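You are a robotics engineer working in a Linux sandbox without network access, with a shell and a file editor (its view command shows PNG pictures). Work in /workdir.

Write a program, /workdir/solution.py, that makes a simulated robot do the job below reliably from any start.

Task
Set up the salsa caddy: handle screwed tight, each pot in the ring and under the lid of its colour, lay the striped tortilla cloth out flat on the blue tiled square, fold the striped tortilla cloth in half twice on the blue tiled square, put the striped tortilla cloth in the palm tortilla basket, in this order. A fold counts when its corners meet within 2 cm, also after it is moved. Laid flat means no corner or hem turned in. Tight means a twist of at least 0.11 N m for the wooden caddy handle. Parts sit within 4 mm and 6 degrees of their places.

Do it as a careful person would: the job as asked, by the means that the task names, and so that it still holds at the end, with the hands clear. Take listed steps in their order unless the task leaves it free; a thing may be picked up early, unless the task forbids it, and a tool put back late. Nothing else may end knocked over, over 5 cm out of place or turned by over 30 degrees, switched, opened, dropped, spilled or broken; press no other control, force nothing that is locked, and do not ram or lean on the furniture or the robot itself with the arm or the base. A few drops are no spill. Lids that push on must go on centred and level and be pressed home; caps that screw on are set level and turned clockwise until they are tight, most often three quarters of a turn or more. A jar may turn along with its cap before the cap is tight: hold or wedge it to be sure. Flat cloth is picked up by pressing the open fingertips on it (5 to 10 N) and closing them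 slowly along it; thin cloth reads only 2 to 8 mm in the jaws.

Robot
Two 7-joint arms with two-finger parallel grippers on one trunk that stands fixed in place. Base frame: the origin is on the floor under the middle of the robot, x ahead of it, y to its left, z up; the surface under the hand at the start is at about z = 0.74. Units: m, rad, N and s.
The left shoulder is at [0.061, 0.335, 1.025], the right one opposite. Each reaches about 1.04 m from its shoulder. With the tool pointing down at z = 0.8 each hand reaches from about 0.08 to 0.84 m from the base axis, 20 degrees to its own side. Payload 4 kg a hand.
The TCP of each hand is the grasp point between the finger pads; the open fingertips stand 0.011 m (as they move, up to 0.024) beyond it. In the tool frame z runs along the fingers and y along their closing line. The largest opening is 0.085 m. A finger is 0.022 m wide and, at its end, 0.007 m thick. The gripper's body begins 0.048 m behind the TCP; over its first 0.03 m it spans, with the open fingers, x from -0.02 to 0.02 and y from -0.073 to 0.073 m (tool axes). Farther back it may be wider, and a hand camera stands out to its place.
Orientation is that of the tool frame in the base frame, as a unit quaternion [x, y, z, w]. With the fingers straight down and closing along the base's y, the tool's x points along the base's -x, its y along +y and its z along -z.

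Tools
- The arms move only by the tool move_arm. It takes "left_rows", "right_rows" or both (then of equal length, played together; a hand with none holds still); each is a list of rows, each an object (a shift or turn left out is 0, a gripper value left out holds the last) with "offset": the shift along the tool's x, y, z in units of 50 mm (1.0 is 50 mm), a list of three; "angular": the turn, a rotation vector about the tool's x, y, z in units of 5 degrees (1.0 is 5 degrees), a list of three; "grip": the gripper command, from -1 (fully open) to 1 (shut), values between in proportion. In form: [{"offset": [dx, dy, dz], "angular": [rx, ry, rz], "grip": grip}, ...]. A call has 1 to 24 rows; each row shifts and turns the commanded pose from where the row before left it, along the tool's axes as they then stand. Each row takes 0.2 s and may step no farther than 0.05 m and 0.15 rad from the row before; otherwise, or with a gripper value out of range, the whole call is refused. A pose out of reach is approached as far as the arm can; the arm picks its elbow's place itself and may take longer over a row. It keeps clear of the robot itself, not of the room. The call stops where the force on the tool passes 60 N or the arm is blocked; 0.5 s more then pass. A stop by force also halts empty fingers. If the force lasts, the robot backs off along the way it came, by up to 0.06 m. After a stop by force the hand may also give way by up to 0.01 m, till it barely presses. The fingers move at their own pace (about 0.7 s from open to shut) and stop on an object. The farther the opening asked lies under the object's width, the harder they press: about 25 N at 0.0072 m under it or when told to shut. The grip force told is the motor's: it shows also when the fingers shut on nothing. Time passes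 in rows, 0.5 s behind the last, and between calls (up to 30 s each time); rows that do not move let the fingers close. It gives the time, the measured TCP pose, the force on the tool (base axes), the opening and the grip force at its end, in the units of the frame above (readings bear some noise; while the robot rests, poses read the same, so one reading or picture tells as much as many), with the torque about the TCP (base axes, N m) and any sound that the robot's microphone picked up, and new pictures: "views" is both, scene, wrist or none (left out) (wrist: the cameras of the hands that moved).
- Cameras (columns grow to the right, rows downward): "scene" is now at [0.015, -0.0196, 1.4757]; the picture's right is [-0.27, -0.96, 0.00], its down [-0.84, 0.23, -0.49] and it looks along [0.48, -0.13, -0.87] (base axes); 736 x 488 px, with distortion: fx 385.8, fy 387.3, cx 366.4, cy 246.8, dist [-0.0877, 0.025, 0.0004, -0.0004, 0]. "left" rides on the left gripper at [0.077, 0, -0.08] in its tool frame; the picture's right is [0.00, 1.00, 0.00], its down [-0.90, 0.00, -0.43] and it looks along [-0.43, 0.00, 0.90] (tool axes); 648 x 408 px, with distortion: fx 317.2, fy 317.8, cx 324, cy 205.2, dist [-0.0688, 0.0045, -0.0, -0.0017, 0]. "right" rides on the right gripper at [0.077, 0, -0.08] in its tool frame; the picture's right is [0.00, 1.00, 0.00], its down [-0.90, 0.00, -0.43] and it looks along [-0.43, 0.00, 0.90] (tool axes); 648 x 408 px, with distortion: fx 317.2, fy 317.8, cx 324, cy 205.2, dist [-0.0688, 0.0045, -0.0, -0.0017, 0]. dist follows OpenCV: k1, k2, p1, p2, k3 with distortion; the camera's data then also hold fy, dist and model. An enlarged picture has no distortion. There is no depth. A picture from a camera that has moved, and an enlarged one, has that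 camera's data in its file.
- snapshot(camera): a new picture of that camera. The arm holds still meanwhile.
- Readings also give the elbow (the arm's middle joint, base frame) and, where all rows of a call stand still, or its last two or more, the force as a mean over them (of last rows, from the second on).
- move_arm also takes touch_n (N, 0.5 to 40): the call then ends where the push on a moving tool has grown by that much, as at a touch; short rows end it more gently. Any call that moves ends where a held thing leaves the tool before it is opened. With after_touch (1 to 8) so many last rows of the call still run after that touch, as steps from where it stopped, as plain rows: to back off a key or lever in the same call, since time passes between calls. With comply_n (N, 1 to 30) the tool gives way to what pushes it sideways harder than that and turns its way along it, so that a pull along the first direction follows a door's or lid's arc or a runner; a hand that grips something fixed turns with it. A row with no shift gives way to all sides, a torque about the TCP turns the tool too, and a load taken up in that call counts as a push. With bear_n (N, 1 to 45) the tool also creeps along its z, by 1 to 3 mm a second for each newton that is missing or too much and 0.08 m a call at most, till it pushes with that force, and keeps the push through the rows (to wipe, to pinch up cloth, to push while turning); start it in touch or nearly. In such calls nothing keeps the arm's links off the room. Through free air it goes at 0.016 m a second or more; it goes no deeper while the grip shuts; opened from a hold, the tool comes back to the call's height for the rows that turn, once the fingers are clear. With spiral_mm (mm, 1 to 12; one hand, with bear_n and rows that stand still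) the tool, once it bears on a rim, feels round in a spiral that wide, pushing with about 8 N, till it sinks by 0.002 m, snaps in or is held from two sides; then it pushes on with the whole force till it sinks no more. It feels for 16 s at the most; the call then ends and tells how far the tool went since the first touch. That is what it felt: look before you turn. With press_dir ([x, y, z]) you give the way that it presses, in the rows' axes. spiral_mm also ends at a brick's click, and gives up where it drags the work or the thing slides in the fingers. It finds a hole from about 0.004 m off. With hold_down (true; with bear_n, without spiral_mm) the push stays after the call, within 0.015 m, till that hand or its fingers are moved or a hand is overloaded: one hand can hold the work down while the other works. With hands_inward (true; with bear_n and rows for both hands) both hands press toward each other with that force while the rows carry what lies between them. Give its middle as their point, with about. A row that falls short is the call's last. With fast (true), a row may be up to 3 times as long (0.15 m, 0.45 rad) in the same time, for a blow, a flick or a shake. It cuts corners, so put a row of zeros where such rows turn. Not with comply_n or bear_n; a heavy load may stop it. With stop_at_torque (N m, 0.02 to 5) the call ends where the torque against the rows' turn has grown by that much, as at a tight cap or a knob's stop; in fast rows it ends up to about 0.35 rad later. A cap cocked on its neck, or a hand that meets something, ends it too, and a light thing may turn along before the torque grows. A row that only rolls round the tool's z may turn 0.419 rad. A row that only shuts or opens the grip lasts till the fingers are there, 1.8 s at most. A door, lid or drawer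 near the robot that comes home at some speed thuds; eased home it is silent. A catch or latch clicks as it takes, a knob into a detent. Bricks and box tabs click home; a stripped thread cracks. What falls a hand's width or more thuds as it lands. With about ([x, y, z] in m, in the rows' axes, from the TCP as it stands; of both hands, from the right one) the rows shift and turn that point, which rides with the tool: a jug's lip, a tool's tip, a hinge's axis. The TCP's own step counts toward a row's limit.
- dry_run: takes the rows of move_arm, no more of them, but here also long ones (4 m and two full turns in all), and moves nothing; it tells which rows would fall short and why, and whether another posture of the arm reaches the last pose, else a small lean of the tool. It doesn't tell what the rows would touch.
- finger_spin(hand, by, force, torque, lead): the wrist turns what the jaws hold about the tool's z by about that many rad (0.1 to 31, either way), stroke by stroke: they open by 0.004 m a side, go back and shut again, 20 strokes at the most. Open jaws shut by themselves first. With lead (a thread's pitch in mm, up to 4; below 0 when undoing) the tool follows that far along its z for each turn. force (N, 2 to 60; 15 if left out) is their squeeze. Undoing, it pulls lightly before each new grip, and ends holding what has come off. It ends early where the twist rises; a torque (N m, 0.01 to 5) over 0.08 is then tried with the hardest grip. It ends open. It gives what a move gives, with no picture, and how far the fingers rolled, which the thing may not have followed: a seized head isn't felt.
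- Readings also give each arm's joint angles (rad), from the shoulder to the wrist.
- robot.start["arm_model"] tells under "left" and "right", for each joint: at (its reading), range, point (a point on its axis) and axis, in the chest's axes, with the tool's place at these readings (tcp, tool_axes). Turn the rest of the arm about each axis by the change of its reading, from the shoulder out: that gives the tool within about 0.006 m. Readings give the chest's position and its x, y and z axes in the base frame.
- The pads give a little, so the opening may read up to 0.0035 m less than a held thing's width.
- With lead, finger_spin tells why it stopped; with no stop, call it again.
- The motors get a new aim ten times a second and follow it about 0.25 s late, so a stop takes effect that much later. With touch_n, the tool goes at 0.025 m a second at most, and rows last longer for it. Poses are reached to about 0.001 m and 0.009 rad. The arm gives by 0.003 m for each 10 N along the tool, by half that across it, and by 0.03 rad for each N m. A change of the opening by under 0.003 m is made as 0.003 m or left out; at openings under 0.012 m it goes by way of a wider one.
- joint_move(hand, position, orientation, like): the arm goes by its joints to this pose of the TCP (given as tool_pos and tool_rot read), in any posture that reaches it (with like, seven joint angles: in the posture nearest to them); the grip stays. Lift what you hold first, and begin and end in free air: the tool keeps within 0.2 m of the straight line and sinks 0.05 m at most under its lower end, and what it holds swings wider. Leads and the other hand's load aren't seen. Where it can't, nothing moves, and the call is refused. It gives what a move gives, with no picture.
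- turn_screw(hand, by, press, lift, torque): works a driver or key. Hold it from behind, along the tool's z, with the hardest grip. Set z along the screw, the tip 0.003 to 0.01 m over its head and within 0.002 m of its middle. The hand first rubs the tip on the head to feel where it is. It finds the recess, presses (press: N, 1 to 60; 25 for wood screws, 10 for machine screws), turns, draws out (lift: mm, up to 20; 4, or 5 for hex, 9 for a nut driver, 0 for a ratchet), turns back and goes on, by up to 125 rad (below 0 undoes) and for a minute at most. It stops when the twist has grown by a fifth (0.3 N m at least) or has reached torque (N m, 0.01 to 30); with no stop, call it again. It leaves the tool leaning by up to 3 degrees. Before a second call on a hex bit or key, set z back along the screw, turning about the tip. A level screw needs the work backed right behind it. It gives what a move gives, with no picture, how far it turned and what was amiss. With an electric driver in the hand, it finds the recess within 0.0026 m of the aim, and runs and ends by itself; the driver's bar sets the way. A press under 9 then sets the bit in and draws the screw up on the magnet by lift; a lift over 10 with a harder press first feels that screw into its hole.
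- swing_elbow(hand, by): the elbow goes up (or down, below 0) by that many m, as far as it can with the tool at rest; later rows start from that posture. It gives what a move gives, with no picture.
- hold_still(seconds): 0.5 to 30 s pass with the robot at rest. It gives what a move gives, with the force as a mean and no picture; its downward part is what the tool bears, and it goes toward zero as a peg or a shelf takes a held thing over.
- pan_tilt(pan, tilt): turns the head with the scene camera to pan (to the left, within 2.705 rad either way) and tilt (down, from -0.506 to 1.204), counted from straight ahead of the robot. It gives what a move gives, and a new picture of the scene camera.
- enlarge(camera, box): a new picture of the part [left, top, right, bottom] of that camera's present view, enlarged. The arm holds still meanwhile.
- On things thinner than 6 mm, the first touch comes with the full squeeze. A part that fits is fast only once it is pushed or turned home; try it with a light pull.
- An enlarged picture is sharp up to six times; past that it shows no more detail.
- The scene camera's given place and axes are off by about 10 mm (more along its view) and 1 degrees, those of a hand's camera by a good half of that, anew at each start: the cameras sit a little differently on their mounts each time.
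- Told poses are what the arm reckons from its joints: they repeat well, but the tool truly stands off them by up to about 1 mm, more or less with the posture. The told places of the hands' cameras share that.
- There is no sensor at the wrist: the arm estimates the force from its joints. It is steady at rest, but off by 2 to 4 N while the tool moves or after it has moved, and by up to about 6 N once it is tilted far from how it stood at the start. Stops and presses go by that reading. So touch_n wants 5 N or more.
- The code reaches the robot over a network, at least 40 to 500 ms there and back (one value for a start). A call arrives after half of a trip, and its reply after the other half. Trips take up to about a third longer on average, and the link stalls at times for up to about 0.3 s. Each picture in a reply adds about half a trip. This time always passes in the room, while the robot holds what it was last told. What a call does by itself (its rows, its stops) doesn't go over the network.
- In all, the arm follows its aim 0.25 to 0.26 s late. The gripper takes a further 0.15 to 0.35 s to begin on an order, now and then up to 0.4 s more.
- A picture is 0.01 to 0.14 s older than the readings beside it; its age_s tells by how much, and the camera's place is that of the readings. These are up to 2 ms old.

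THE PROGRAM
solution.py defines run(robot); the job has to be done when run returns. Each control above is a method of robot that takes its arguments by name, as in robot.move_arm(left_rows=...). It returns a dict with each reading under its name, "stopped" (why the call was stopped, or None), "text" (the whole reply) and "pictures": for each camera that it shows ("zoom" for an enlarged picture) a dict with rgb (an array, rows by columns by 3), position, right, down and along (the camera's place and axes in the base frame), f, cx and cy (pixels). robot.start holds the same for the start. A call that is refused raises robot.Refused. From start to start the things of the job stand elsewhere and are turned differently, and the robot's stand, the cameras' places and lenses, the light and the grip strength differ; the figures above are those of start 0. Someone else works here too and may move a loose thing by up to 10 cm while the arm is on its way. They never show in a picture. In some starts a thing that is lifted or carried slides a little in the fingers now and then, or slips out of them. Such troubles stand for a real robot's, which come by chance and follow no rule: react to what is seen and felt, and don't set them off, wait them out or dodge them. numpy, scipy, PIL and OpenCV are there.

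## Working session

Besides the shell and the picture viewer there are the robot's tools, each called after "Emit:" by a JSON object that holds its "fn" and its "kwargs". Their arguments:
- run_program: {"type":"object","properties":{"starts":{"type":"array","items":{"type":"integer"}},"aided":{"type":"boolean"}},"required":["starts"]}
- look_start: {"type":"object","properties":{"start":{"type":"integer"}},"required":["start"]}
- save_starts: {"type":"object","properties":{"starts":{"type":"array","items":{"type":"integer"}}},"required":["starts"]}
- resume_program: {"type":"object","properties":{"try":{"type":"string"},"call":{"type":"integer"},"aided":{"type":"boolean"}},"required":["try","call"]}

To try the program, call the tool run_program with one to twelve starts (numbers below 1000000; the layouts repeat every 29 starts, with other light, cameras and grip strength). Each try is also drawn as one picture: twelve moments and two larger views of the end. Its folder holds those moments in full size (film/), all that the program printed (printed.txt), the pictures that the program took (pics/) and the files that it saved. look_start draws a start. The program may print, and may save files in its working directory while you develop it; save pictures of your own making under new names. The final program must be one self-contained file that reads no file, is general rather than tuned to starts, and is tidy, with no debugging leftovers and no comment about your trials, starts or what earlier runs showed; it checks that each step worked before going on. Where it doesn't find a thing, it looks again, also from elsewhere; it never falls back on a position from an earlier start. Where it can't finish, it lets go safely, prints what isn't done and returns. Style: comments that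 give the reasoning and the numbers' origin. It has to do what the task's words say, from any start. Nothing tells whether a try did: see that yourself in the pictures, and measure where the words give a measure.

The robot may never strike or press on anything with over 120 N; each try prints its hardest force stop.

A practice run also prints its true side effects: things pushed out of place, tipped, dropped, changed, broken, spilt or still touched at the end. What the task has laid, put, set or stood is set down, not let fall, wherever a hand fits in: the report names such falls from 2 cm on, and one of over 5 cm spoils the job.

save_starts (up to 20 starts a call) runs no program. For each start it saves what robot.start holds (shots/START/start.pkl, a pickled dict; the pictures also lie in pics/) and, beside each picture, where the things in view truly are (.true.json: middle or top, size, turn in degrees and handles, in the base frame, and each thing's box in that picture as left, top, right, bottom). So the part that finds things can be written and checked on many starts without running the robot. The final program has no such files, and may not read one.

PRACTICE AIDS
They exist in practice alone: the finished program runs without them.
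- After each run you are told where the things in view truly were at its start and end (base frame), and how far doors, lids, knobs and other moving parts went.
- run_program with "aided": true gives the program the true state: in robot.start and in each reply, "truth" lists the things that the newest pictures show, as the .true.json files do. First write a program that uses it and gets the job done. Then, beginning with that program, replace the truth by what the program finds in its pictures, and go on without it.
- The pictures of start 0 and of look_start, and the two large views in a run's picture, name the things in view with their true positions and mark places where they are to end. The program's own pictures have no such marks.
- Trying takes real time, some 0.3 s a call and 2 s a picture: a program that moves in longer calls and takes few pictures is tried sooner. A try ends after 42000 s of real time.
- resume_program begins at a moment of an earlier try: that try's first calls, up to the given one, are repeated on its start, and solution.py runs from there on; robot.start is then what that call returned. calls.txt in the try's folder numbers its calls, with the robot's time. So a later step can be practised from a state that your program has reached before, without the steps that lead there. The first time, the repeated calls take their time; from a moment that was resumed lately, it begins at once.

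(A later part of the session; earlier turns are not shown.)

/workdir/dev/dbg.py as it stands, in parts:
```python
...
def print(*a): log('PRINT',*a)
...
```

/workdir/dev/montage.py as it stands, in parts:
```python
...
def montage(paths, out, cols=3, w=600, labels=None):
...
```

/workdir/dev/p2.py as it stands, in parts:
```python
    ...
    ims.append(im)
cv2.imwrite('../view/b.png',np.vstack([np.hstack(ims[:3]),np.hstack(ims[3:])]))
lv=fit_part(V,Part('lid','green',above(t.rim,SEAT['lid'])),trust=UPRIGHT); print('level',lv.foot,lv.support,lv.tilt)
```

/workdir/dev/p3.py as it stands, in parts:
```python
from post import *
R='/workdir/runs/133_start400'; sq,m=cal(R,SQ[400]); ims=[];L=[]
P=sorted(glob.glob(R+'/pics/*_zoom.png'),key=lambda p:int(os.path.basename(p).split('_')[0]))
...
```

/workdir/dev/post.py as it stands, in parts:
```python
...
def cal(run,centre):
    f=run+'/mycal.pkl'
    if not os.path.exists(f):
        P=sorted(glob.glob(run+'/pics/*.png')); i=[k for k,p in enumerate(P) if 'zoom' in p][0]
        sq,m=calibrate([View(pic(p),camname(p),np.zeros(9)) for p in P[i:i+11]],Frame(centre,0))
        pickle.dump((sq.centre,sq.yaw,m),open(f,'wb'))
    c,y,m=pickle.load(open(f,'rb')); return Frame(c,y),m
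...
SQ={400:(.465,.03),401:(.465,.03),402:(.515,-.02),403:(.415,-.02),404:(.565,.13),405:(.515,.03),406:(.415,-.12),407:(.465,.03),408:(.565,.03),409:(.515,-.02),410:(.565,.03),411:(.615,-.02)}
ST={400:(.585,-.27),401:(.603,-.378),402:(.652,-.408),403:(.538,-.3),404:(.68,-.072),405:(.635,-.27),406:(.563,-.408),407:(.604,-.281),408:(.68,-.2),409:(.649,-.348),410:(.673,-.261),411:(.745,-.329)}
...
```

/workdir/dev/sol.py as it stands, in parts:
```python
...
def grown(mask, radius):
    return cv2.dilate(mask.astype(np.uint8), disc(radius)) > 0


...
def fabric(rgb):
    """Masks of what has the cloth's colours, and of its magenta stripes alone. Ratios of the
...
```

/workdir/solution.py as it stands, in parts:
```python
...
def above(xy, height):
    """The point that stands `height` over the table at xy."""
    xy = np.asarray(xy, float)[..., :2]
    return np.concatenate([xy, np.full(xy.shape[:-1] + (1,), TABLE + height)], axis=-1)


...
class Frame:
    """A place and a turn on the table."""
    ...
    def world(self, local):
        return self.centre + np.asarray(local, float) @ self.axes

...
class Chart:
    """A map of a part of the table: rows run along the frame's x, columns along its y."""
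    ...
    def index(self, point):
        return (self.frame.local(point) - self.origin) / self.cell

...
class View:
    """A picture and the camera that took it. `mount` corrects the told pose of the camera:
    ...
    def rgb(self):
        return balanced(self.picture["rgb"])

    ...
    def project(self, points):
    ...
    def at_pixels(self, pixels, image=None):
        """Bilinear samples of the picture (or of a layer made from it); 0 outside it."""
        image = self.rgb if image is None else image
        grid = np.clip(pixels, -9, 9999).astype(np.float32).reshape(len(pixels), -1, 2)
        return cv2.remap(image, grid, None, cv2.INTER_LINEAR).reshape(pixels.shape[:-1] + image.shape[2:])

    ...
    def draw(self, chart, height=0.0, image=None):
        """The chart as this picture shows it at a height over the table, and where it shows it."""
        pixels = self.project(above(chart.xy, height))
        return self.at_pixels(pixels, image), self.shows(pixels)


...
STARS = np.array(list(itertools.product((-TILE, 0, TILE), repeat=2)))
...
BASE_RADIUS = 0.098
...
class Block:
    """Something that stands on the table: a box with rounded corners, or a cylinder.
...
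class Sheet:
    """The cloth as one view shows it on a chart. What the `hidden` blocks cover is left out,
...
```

View /workdir/view/a.png

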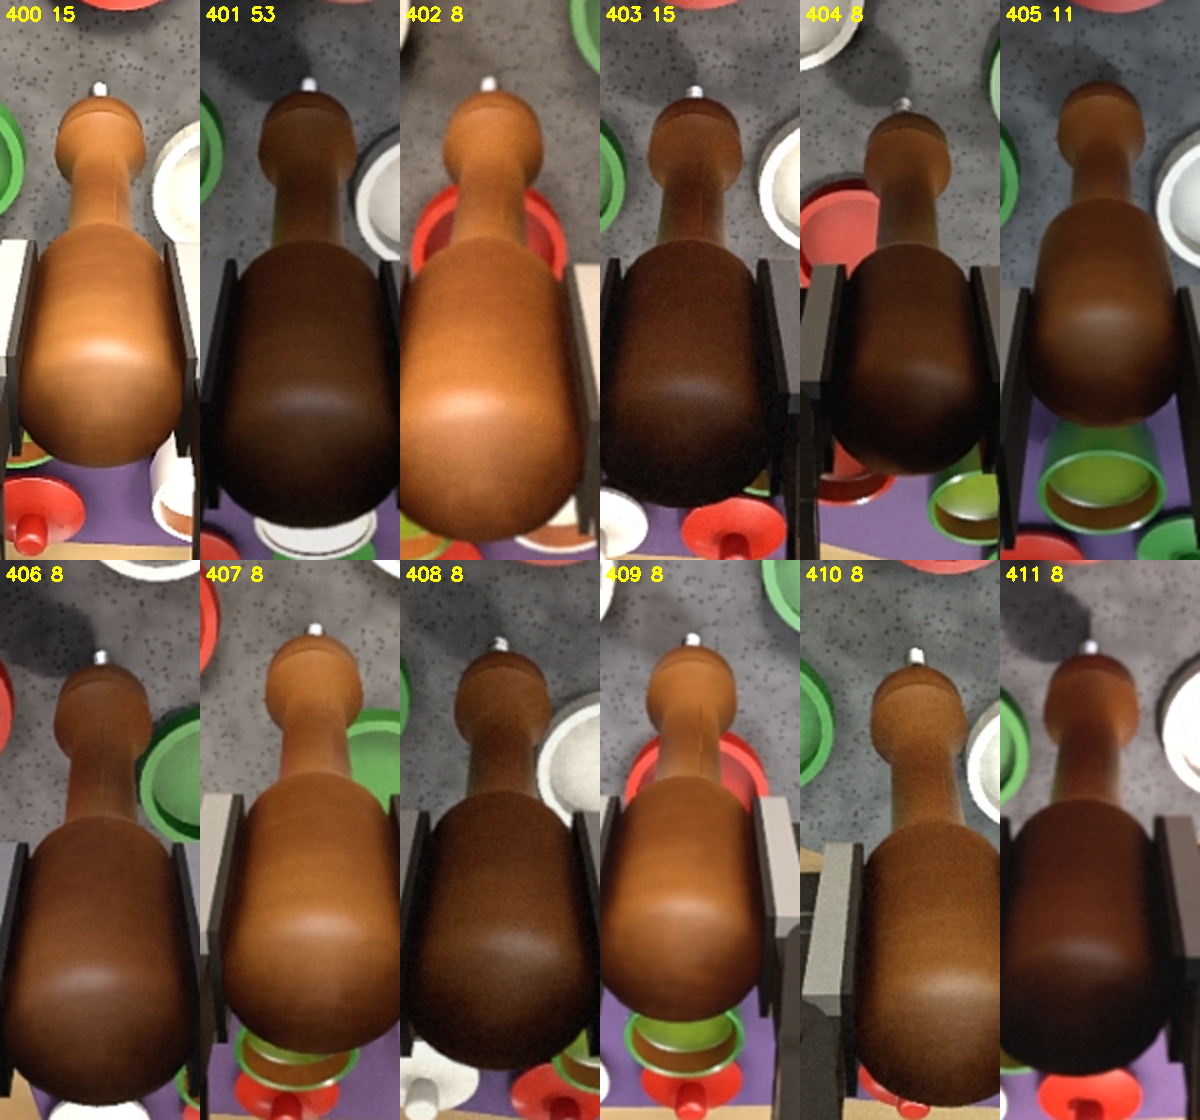

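View /workdir/view/b.png

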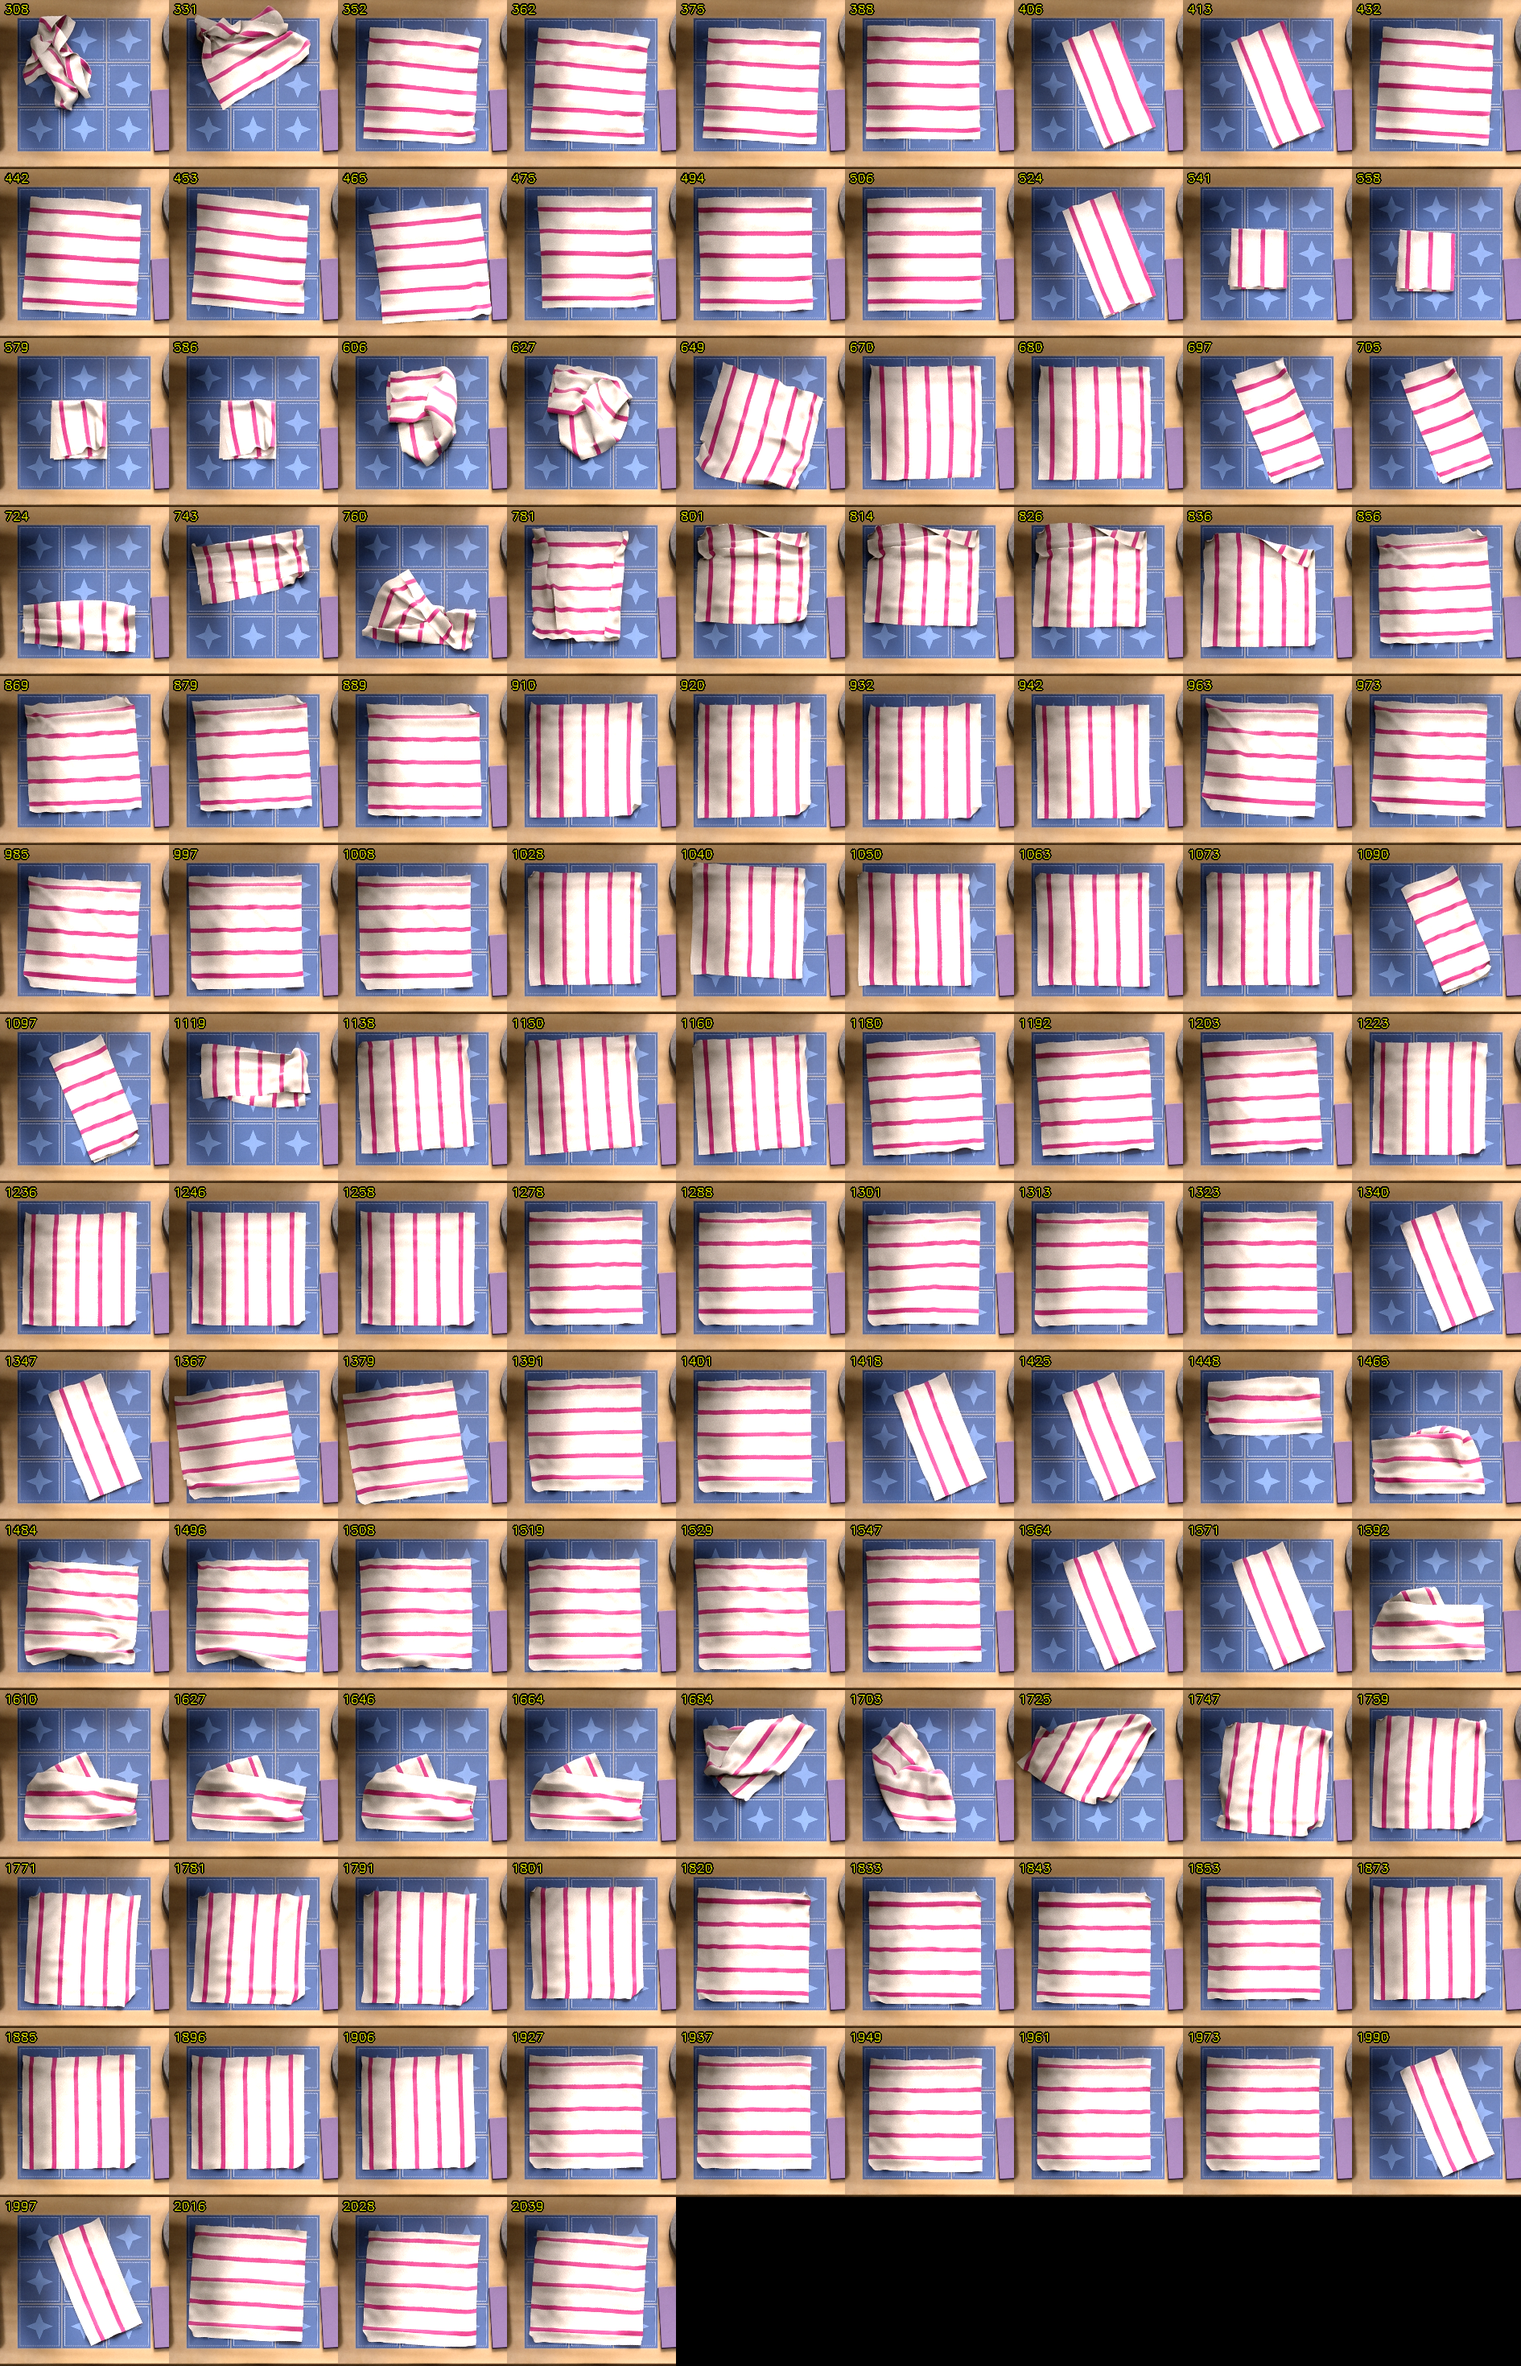

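```bash
cd /workdir/dev; cat o1.txt | tail -8; sed -n "$(grep -n '^class Sheet' ../solution.py | cut -d: -f1),+105p" ../solution.py; grep -n "^def bounding_box" -A14 ../solution.py; cat > p4.py <<'E'
from post import *
R='/workdir/runs/133_start400'; sq,m=cal(R,SQ[400]); ims=[];L=[]
beside=[Block(Frame(ST[400]), 2 * radius, radius, height) for radius, height in ((BASE_RADIUS, 0.065), (0.073, 0.085), (0.015, 0.143))]
for n in (308,406,432,453,1097,1340,1418,1571):
    p=pic(R+'/pics/%d_zoom.png'%n); v=View(p,'scene',m['scene']); ch=Chart(sq, (-0.21, 0.25), (-0.25, 0.3), 0.0015)
    s=Sheet(v,ch,beside)
    im=np.ascontiguousarray(np.clip(v.draw(ch,.003)[0]*150,0,255).astype(np.uint8)[:,:,::-1])
    for q in s.edge: cv2.circle(im,tuple(int(round(a)) for a in ch.index(q)[::-1]),0,(0,220,0),1)
    for q in s.corners: cv2.circle(im,tuple(int(round(a)) for a in ch.index(q)[::-1]),3,(0,0,255),1)
    ims.append(np.ascontiguousarray(im[::-1,::-1][:306,60:366])); L.append(str(n))
montage(ims,'../view/b.png',4,400,L)
E
timeout 60 python3 p4.py
```

```text
404 calls 8 stud err [-0.6  0.1] 
405 calls 11 stud err [ 0.2 -1.1] 
406 calls 8 stud err [-1.5  0.1] 
407 calls 8 stud err [-1.1  0.1] 
408 calls 8 stud err [-0.2  0.8] 
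409 calls 8 stud err [-0.6 -0.6] 
410 calls 8 stud err [ 0.6 -1.8] 
411 calls 8 stud err [-0.3  0.4] 
class Sheet:
    """The cloth as one view shows it on a chart. What the `hidden` blocks cover is left out,
    since the caddy's stone and its white pot have the cloth's hue."""

    def __init__(self, view, chart, hidden=(), height=0.003, masks=fabric):
        self.chart = chart
        rgb, seen = view.draw(chart, height)
        for block in hidden:
            seen &= block.silhouette(view, chart, height) == 0
        mask, stripes = masks(rgb)
        mask = main_blob(opened(closed(mask & seen, 1), round(0.004 / chart.cell)), stripes)
        self.mask = ndimage.binary_fill_holes(mask)
        self.stripes = stripes & self.mask
        if self.stripes.sum() * chart.cell ** 2 < 2e-4:
            raise Trouble("the cloth was not seen")
        self.open = self.mask.sum() * (chart.cell / CLOTH) ** 2     # the share of it that lies open
        self.centre = chart.xy[self.mask].mean(axis=0)
        self.depth = ndimage.distance_transform_edt(self.mask) * chart.cell
        edge = ndimage.gaussian_filter1d(chart.point(outline(self.mask)), 1.5, axis=0, mode="wrap")
        length = np.concatenate([[0], np.cumsum(np.linalg.norm(np.diff(edge, axis=0), axis=1))])
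        self.edge = np.stack([np.interp(np.arange(0, length[-1], 0.001), length, values) for values in edge.T], axis=1)

    def along(self, millimetres):
        """Points of the outline, which runs anticlockwise."""
        return self.edge[millimetres % len(self.edge)]

    def tips(self):
        ahead, behind = (np.roll(self.edge, shift, axis=0) - self.edge for shift in (-25, 25))
        angle = np.angle((behind @ [1, 1j]) / (ahead @ [1, 1j])) % (2 * np.pi)
        sharpest = (angle == ndimage.minimum_filter1d(angle, 45, mode="wrap")) & (angle < 2.65)
        return [Tip(self, index) for index in np.flatnonzero(sharpest)]

    def hem(self):
        """How much each point of the outline looks like a hem: stripes run along a hem or square
        to it, while a chance fold cuts them at any angle. Angles times four make the two alike."""
        down, across = np.gradient(cv2.GaussianBlur(np.float32(self.stripes), (0, 0), 1.5))
        slope = (down + 1j * across) * np.exp(1j * self.chart.frame.yaw) * (self.depth > 0.006)
        grain, weight = (ndimage.gaussian_filter(layer, 0.015 / self.chart.cell)
                         for layer in (slope ** 4, np.abs(slope) ** 4))
        grain /= weight + 1e-7
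        tangent = unit(np.roll(self.edge, -12, axis=0) - np.roll(self.edge, 12, axis=0)) @ [1, 1j]
        rows, cols = np.round(self.chart.index(self.edge)).astype(int).T
        return np.real(grain[rows, cols] / tangent ** 4)

    def corners(self):
        """Where straight lines fitted to four sides meet: far left, near left, near right, far right."""
        frame, size = bounding_box(self.edge, self.chart.frame.yaw)
        local = frame.local(self.edge)
        side = np.argmin(np.hstack([size / 2 - local, size / 2 + local]), axis=1)
        lines = []
        for number in range(4):
            dx, dy, x, y = cv2.fitLine(np.float32(self.edge[side == number] * 1000), cv2.DIST_L1, 0, 0.01, 0.001)[:, 0]
            lines.append(np.cross([x / 1000, y / 1000, 1], [dx, dy, 0]))
        meets = np.cross(lines, np.roll(lines, -1, axis=0))
        return meets[:, :2] / (meets[:, 2:] + 1e-9)

    @property
    def sides(self):
        """Lengths of the left, near, right and far side."""
        return np.linalg.norm(self.corners - np.roll(self.corners, -1, axis=0), axis=1)

    def ends(self):
        """The points of the outline that lie nearest to the corners."""
        return self.edge[np.linalg.norm(self.corners[:, None] - self.edge, axis=-1).argmin(axis=1)]

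    @property
    def blunt(self):
        """How far the outline stays short of each corner: 0.004 at a whole one, more at one turned in."""
        return np.linalg.norm(self.corners - self.ends, axis=1)

    @property
    def straight(self):
        """How well the stripes keep to straight lines at their true spacing: 0.94 if they do, less
        by 0.08 if they stray by 4 mm."""
        across = toward(np.radians(np.arange(0, 180, 0.5)))
        return np.abs(np.exp(2j * np.pi / STRIPE_PITCH * self.chart.xy[self.stripes] @ across).mean(axis=0)).max()

    def pinch_place(self, tip, along):
        """The place nearest to a tip at which jaws that close across `along` stand well within the
        outline. A hem that gets into the jaws is squeezed into a lasting curl."""
        near, inset = tip.point, INSET + 0.006 * (1 - tip.true)
        cells = self.chart.xy[self.mask & (np.linalg.norm(self.chart.xy - near, axis=-1) < 0.075)]
        margins = Frame((0, 0), heading(along)).world([(x, y) for x in (-0.011, 0.011) for y in (-0.03, 0.03)]
                                                      + [(-inset, 0), (inset, 0)])
        outside = (1 - self.chart.read(self.mask, cells[:, None] + margins)).sum(axis=1)
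        return cells[np.argmin(np.linalg.norm(cells - near, axis=1) + 0.02 * outside)]

    def handholds(self):
        """Pairs of places to hang the cloth up by, each with a mark and the direction in which the
        rest of the cloth lies. Best is a whole hem with its two corners. Hung by part of a hem, the
        cloth comes down with the next hem in the open, and two corners are neighbours two times in three."""
        for first, second in itertools.permutations(self.tips, 2):
            length = (second.index - first.index) % len(self.edge)
            chord = dist(first.point, second.point)
            if not 0.115 < chord < 1.1 * CLOTH:
                continue
            hem = ramp(np.roll(self.hem, -first.index)[12:length - 12].mean(), 0.0, 0.75)
            hem *= ramp(chord * 1000 / length, 0.8, 0.94)
            mark = max(hem, 0.3) * min(chord / CLOTH, 1) + 0.25 * (first.true + second.true)
            along = second.point - first.point
            if hem > 0.3 or first.index < second.index:
                places = [self.pinch_place(tip, along) for tip in (first, second)]
143:def bounding_box(points, near_yaw=0.0):
144-    """Smallest rectangle round points: its frame (within 45 degrees of near_yaw) and its sides."""
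145-    _, _, angle = cv2.minAreaRect(np.asarray(points * 1000, np.float32))
146-    frame = Frame((0, 0), near_yaw + wrap(np.radians(angle) - near_yaw, np.pi / 2))
147-    local = frame.local(points)
148-    low, high = local.min(axis=0), local.max(axis=0)
149-    return Frame(frame.world((low + high) / 2), frame.yaw), high - low
150-
151-
152-# ---------------------------------------------------------------- cameras
153-
154-# What the open fingers hide of a hand camera's picture (left half, pixels; the right half
155-# mirrors it), with room for the camera sitting 6 mm off its place.
156-FINGER_OUTLINE = np.array([[0, 328], [70, 322], [155, 238], [222, 238], [236, 320], [208, 408], [0, 408]])
157-WOOD = np.array([1.0, 0.8, 0.56], np.float32)   # the table's colour, as measured; white is then about 1.2
```

View /workdir/view/b.png

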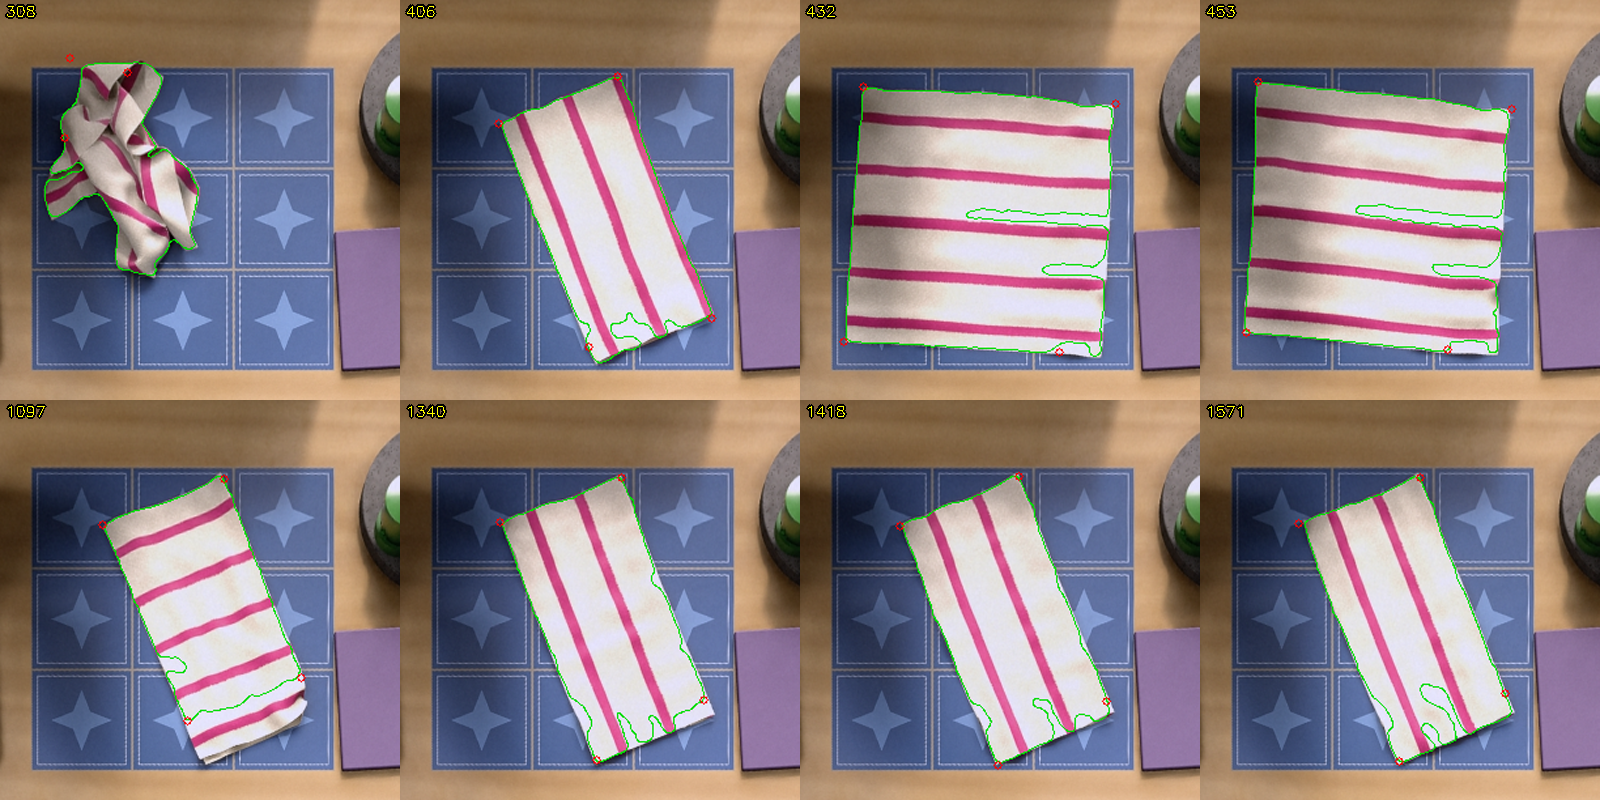

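```bash
cd /workdir/dev; sed -n 157,208p ../solution.py; ls src; cat ed.py; cat > p5.py <<'E'
from post import *
for s in SQ:
    R='/workdir/runs/133_start%d'%s
    P=sorted(glob.glob(R+'/pics/*_zoom.png'),key=lambda p:int(os.path.basename(p).split('_')[0]))
    if len(P)<6: continue
    sq,m=cal(R,SQ[s]); p=pic(P[-3]); v=View(p,'scene',m['scene']); raw=p['rgb'].astype(float)
    g=v.rgb.reshape(-1,3).sum(0)/raw.reshape(-1,3).sum(0)*255
    p0=pic(P[0]); v0=View(p0,'scene',m['scene']); st=v0.at_pixels(v0.project(above(sq.world(STARS),0)),cv2.GaussianBlur(v0.rgb,(0,0),2))
    print(s,'white ->',g.round(2),'warmth %.3f'%np.log(g[0]/g[2]),'clipped share %.3f'%(raw.min(-1)>245).mean(),'star red max %.2f'%st[:,0].max(),'star warmth max %.2f'%np.log(st[:,0]/st[:,2]).max())
E
timeout 60 python3 p5.py
```

```text
WOOD = np.array([1.0, 0.8, 0.56], np.float32)   # the table's colour, as measured; white is then about 1.2


def balanced(rgb):
    """The picture with its exposure and colour cast taken out: the bare table is the grey card."""
    pixels = rgb[::3, ::3].reshape(-1, 3).astype(np.float32)
    red, green, blue = pixels.T
    wood = (red > 1.08 * green) & (red < 1.6 * green) & (green > 1.15 * blue) & (green < 1.9 * blue) & (green > 70)
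    gain = WOOD / np.median(pixels[wood], axis=0) if wood.mean() > 0.02 else 0.6 / pixels.mean()
    return rgb * np.float32(gain)


class View:
    """A picture and the camera that took it. `mount` corrects the told pose of the camera:
    a shift and a rotation vector, both in the camera's own axes."""

    def __init__(self, picture, camera, mount=np.zeros(6)):
        self.picture, self.camera = picture, camera
        u, _, vt = np.linalg.svd(np.array([picture["right"], picture["down"], picture["along"]]).T)
        self.pos = np.asarray(picture["position"]) + u @ vt @ mount[:3]
        self.rot = u @ vt @ turned(mount[3:6])
        self.focal = np.array([picture["f"], picture.get("fy", picture["f"])])
        self.middle = np.array([picture["cx"], picture["cy"]]) - 0.5    # from pixel edges to centres
        self.lens = np.asarray(picture.get("dist", np.zeros(5)), float)

    def rgb(self):
        return balanced(self.picture["rgb"])

    def free(self):
        """1 where the picture is clear of its border and of the hand's own fingers."""
        free = np.zeros(self.rgb.shape[:2], np.float32)
        free[2:-2, 2:-2] = 1
        if self.camera != "scene":
            mirrored = FINGER_OUTLINE * [-1, 1] + [free.shape[1], 0]
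            cv2.fillPoly(free, [FINGER_OUTLINE, mirrored], 0)
        return free

    def project(self, points):
        local = (np.asarray(points) - self.pos) @ self.rot
        depth = np.maximum(local[..., 2], 1e-3)
        x, y = local[..., 0] / depth, local[..., 1] / depth
        k1, k2, p1, p2, k3 = self.lens
        r2 = np.minimum(x * x + y * y, 3.0)     # the polynomial is void outside the picture
        radial = 1 + r2 * (k1 + r2 * (k2 + r2 * k3))
        bent = (x * radial + 2 * p1 * x * y + p2 * (r2 + 2 * x * x),
                y * radial + 2 * p2 * x * y + p1 * (r2 + 2 * y * y))
        return np.stack(bent, axis=-1) * self.focal + self.middle

    def at_pixels(self, pixels, image=None):
        """Bilinear samples of the picture (or of a layer made from it); 0 outside it."""
00_head.py
10_camera.py
20_motion.py
30_parts.py
40_caddy.py
50_sheet.py
55_grip.py
60_cloth.py
90_main.py
def sub(f,a,b,n=1):
    p='/workdir/dev/'+(f if '/' in f or not f[0].isdigit() else 'src/'+f); s=open(p).read()
    assert s.count(a)>=1,('missing',f,a[:60])
    assert n!=1 or s.count(a)==1,('many',f,a[:60])
    open(p,'w').write(s.replace(a,b))
def between(f,a,b,new):
    p='/workdir/dev/'+(f if '/' in f or not f[0].isdigit() else 'src/'+f); s=open(p).read()
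    i=s.index(a); j=s.index(b,i+1) if b else len(s)
    open(p,'w').write(s[:i]+new+s[j:])
400 white -> [1.96 1.87 1.79] warmth 0.094 clipped share 0.000 star red max 0.83 star warmth max -0.38
403 white -> [1.32 1.31 1.35] warmth -0.019 clipped share 0.000 star red max 0.69 star warmth max -0.48
404 white -> [1.2  1.27 1.39] warmth -0.142 clipped share 0.000 star red max 0.67 star warmth max 0.09
405 white -> [1.27 1.19 1.14] warmth 0.105 clipped share 0.029 star red max 1.31 star warmth max 0.11
406 white -> [1.76 1.74 1.9 ] warmth -0.079 clipped share 0.001 star red max 0.78 star warmth max 0.93
407 white -> [1.55 1.55 1.62] warmth -0.049 clipped share 0.000 star red max 0.69 star warmth max 1.62
408 white -> [1.55 1.52 1.57] warmth -0.015 clipped share 0.001 star red max 0.71 star warmth max -0.46
409 white -> [1.49 1.51 1.59] warmth -0.062 clipped share 0.002 star red max 0.78 star warmth max -0.36
410 white -> [1.33 1.24 1.24] warmth 0.067 clipped share 0.002 star red max 1.01 star warmth max 0.44
411 white -> [1.39 1.42 1.5 ] warmth -0.076 clipped share 0.000 star red max 0.68 star warmth max 0.82
```

```bash
cd /workdir/dev; cp -r src src_133; cat > p5.py <<'E'
from post import *
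for s in SQ:
    R='/workdir/runs/133_start%d'%s
    P=sorted(glob.glob(R+'/pics/*_zoom.png'),key=lambda p:int(os.path.basename(p).split('_')[0]))
    if len(P)<6: continue
    sq,m=cal(R,SQ[s]); k=0
    for f in ([R+'/pics/%d_zoom.png'%n for n in (308,406,541,1097)] if s==400 else P[::-1]):
        p=pic(f); v=View(p,'scene',m['scene']); c=v.project(np.array([above(sq.centre,0)]))[0]
        if np.abs(c/np.array(p['rgb'].shape[1::-1])-.5).max()>.15: continue
        ch=Chart(sq,(-.17,.17),(-.17,.17),.0015); rgb=cv2.GaussianBlur(v.draw(ch,.003)[0],(0,0),.8); r,g,b=np.log(np.moveaxis(rgb,-1,0)+.02); w=r-b
        try: sh=Sheet(v,ch)
        except Trouble: continue
        hull=np.zeros(w.shape,np.uint8); cv2.fillConvexPoly(hull,cv2.convexHull(np.argwhere(sh.mask|fabric(rgb)[1])[:,::-1].astype(np.int32)),1)
        inn=ndimage.binary_erosion(hull,iterations=4)&~grown(fabric(rgb)[1],3); out=~grown(hull>0,14); tile=out&(w<-.06)
        print(s,os.path.basename(f),'cloth warmth',np.percentile(w[inn],[1,50]).round(2),'red of cold cloth',np.exp(np.percentile(r[inn&(w<np.percentile(w[inn],10))],[5,50])).round(2),'| tile red max %.2f'%np.exp(r[tile].max()),'with w>-.25: %.2f'%np.exp(r[tile&(w>-.25)].max()))
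        if s!=400: break
E
timeout 60 python3 p5.py; grep -n "def look_from" -A14 src/20_motion.py; grep -n "def survey" -A22 src/40_caddy.py; cat src/90_main.py | tail -32
```

```text
400 308_zoom.png cloth warmth [-0.74  0.12] red of cold cloth [0.18 0.26] | tile red max 1.11 with w>-.25: 1.07
400 406_zoom.png cloth warmth [-0.09  0.01] red of cold cloth [1.55 1.55] | tile red max 1.11 with w>-.25: 1.10
400 541_zoom.png cloth warmth [-0.1   0.02] red of cold cloth [1.54 1.54] | tile red max 1.10 with w>-.25: 1.08
400 1097_zoom.png cloth warmth [-0.09  0.02] red of cold cloth [1.55 1.55] | tile red max 1.10 with w>-.25: 1.06
403 1135_zoom.png cloth warmth [0.06 0.13] red of cold cloth [1.3 1.3] | tile red max 0.85 with w>-.25: 0.81
404 551_zoom.png cloth warmth [0.03 0.11] red of cold cloth [1.22 1.23] | tile red max 0.78 with w>-.25: 0.74
405 1160_zoom.png cloth warmth [0.1  0.13] red of cold cloth [1.28 1.29] | tile red max 0.76 with w>-.25: 0.76
406 449_zoom.png cloth warmth [0.06 0.07] red of cold cloth [1.18 1.52] | tile red max 1.04 with w>-.25: 0.98
407 533_zoom.png cloth warmth [0.12 0.17] red of cold cloth [1.36 1.47] | tile red max 1.04 with w>-.25: 1.04
408 1322_zoom.png cloth warmth [0.11 0.13] red of cold cloth [1.27 1.41] | tile red max 0.83 with w>-.25: 0.83
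409 764_zoom.png cloth warmth [0.04 0.13] red of cold cloth [1.51 1.52] | tile red max 0.98 with w>-.25: 0.93
410 502_zoom.png cloth warmth [0.06 0.12] red of cold cloth [1.28 1.29] | tile red max 0.88 with w>-.25: 0.88
411 958_zoom.png cloth warmth [0.06 0.08] red of cold cloth [1.35 1.4 ] | tile red max 0.85 with w>-.25: 0.82
175:    def look_from(self, hand, xy, height, yaw=np.pi, lean=(0, 0, 0)):
176-        """The view of a hand's camera from this place, or from as near to it as the arm gets."""
177-        with contextlib.suppress(FellShort):
178-            self.go(hand, looking(hand, above(xy, height), yaw, lean), opening=OPEN)
179-        return self.snap(hand)
180-
181-    def turn_head(self, xy):
182-        """Aim the scene camera, which stands 0.74 m over the table, at a point on it."""
183-        tilt = min(np.arctan2(0.74, np.hypot(*xy[:2])), 1.2)
184-        self.head = self.call("pan_tilt", pan=heading(xy), tilt=float(tilt))["pictures"]["scene"]
185-        return View(self.head, "scene", self.mounts["scene"])
186-
187-    def zoom(self, xy, radius):
188-        """The scene camera's enlarged view of the table within `radius` of xy."""
189-        ring = above(xy[:2] + radius * toward(np.arange(8) * np.pi / 4).T, 0.02)
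31:    def survey(self):
32-        """Look over the table right of the square; if that fails, again from higher and wider."""
33-        close = [(x, y, 0.33) for x, y in ((-0.08, -0.1), (-0.1, -0.3), (-0.08, -0.5), (0.12, -0.44), (0.03, -0.3),
34-                                           (0.12, -0.16))]
35-        wide = [(x, y, 0.42) for x, y in ((0.1, 0.0), (-0.1, 0.0), (-0.05, -0.2), (-0.12, -0.4), (-0.05, -0.6),
36-                                          (0.14, -0.55), (0.16, -0.38), (0.14, -0.22))]
37-        for stations in (close, wide):
38-            self.rig.unwind(self.hand)
39-            views = [self.rig.look_from(self.hand, self.square.world((x, y)), height) for x, y, height in stations]
40-            try:
41-                self.layout = Layout(views, Chart(self.square, (-0.26, 0.34), (-0.68, 0.12), 0.0025), self.lidded)
42-                return self.layout
43-            except Trouble:
44-                if stations is wide:
45-                    raise
46-
47-    def look_closer(self, part):
48-        """Fit a leaning or badly seen part again, from three sides of its own axis."""
49-        rim, views = part.rim, []
50-        self.rig.unwind(self.hand)
51-        for side in OUTWARD[::20]:
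52-            way = unit(part.axis * [0.6, 0.6, 1] + [*0.25 * side, 0])
53-            x, y, _ = rim + 0.26 * way / way[2]     # nearer than x = 0.29 the arm meets the trunk

def persist(step, *arguments, tries=5):
    """Run a step, which looks anew each time, until it works."""
    for left in range(tries - 1, -1, -1):
        try:
            return step(*arguments)
        except Trouble as trouble:
            print(f"{step.__name__}: {trouble}")
            if not left:
                raise


def run(robot):
    rig = Rig(robot)
    undone = ["handle", *(f"{colour} {kind}" for kind in ("pot", "lid") for colour in COLOURS), "cloth"]
    try:
        square = persist(find_workplace, rig)
        caddy = Caddy(rig, square)
        persist(caddy.mount_handle)
        undone.remove("handle")
        for colour, kind in itertools.product(persist(caddy.order), ("pot", "lid")):
            persist(caddy.place, kind, colour)
            undone.remove(f"{colour} {kind}")
        rig.home(caddy.hand)
        persist(ClothJob(rig, square, caddy.layout.stud).do)
        undone.remove("cloth")
    except Trouble:
        print("Not done:", ", ".join(undone))
    for hand in HANDS:
        with contextlib.suppress(Trouble):
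            rig.go(hand, opening=OPEN)
            rig.home(hand)
```

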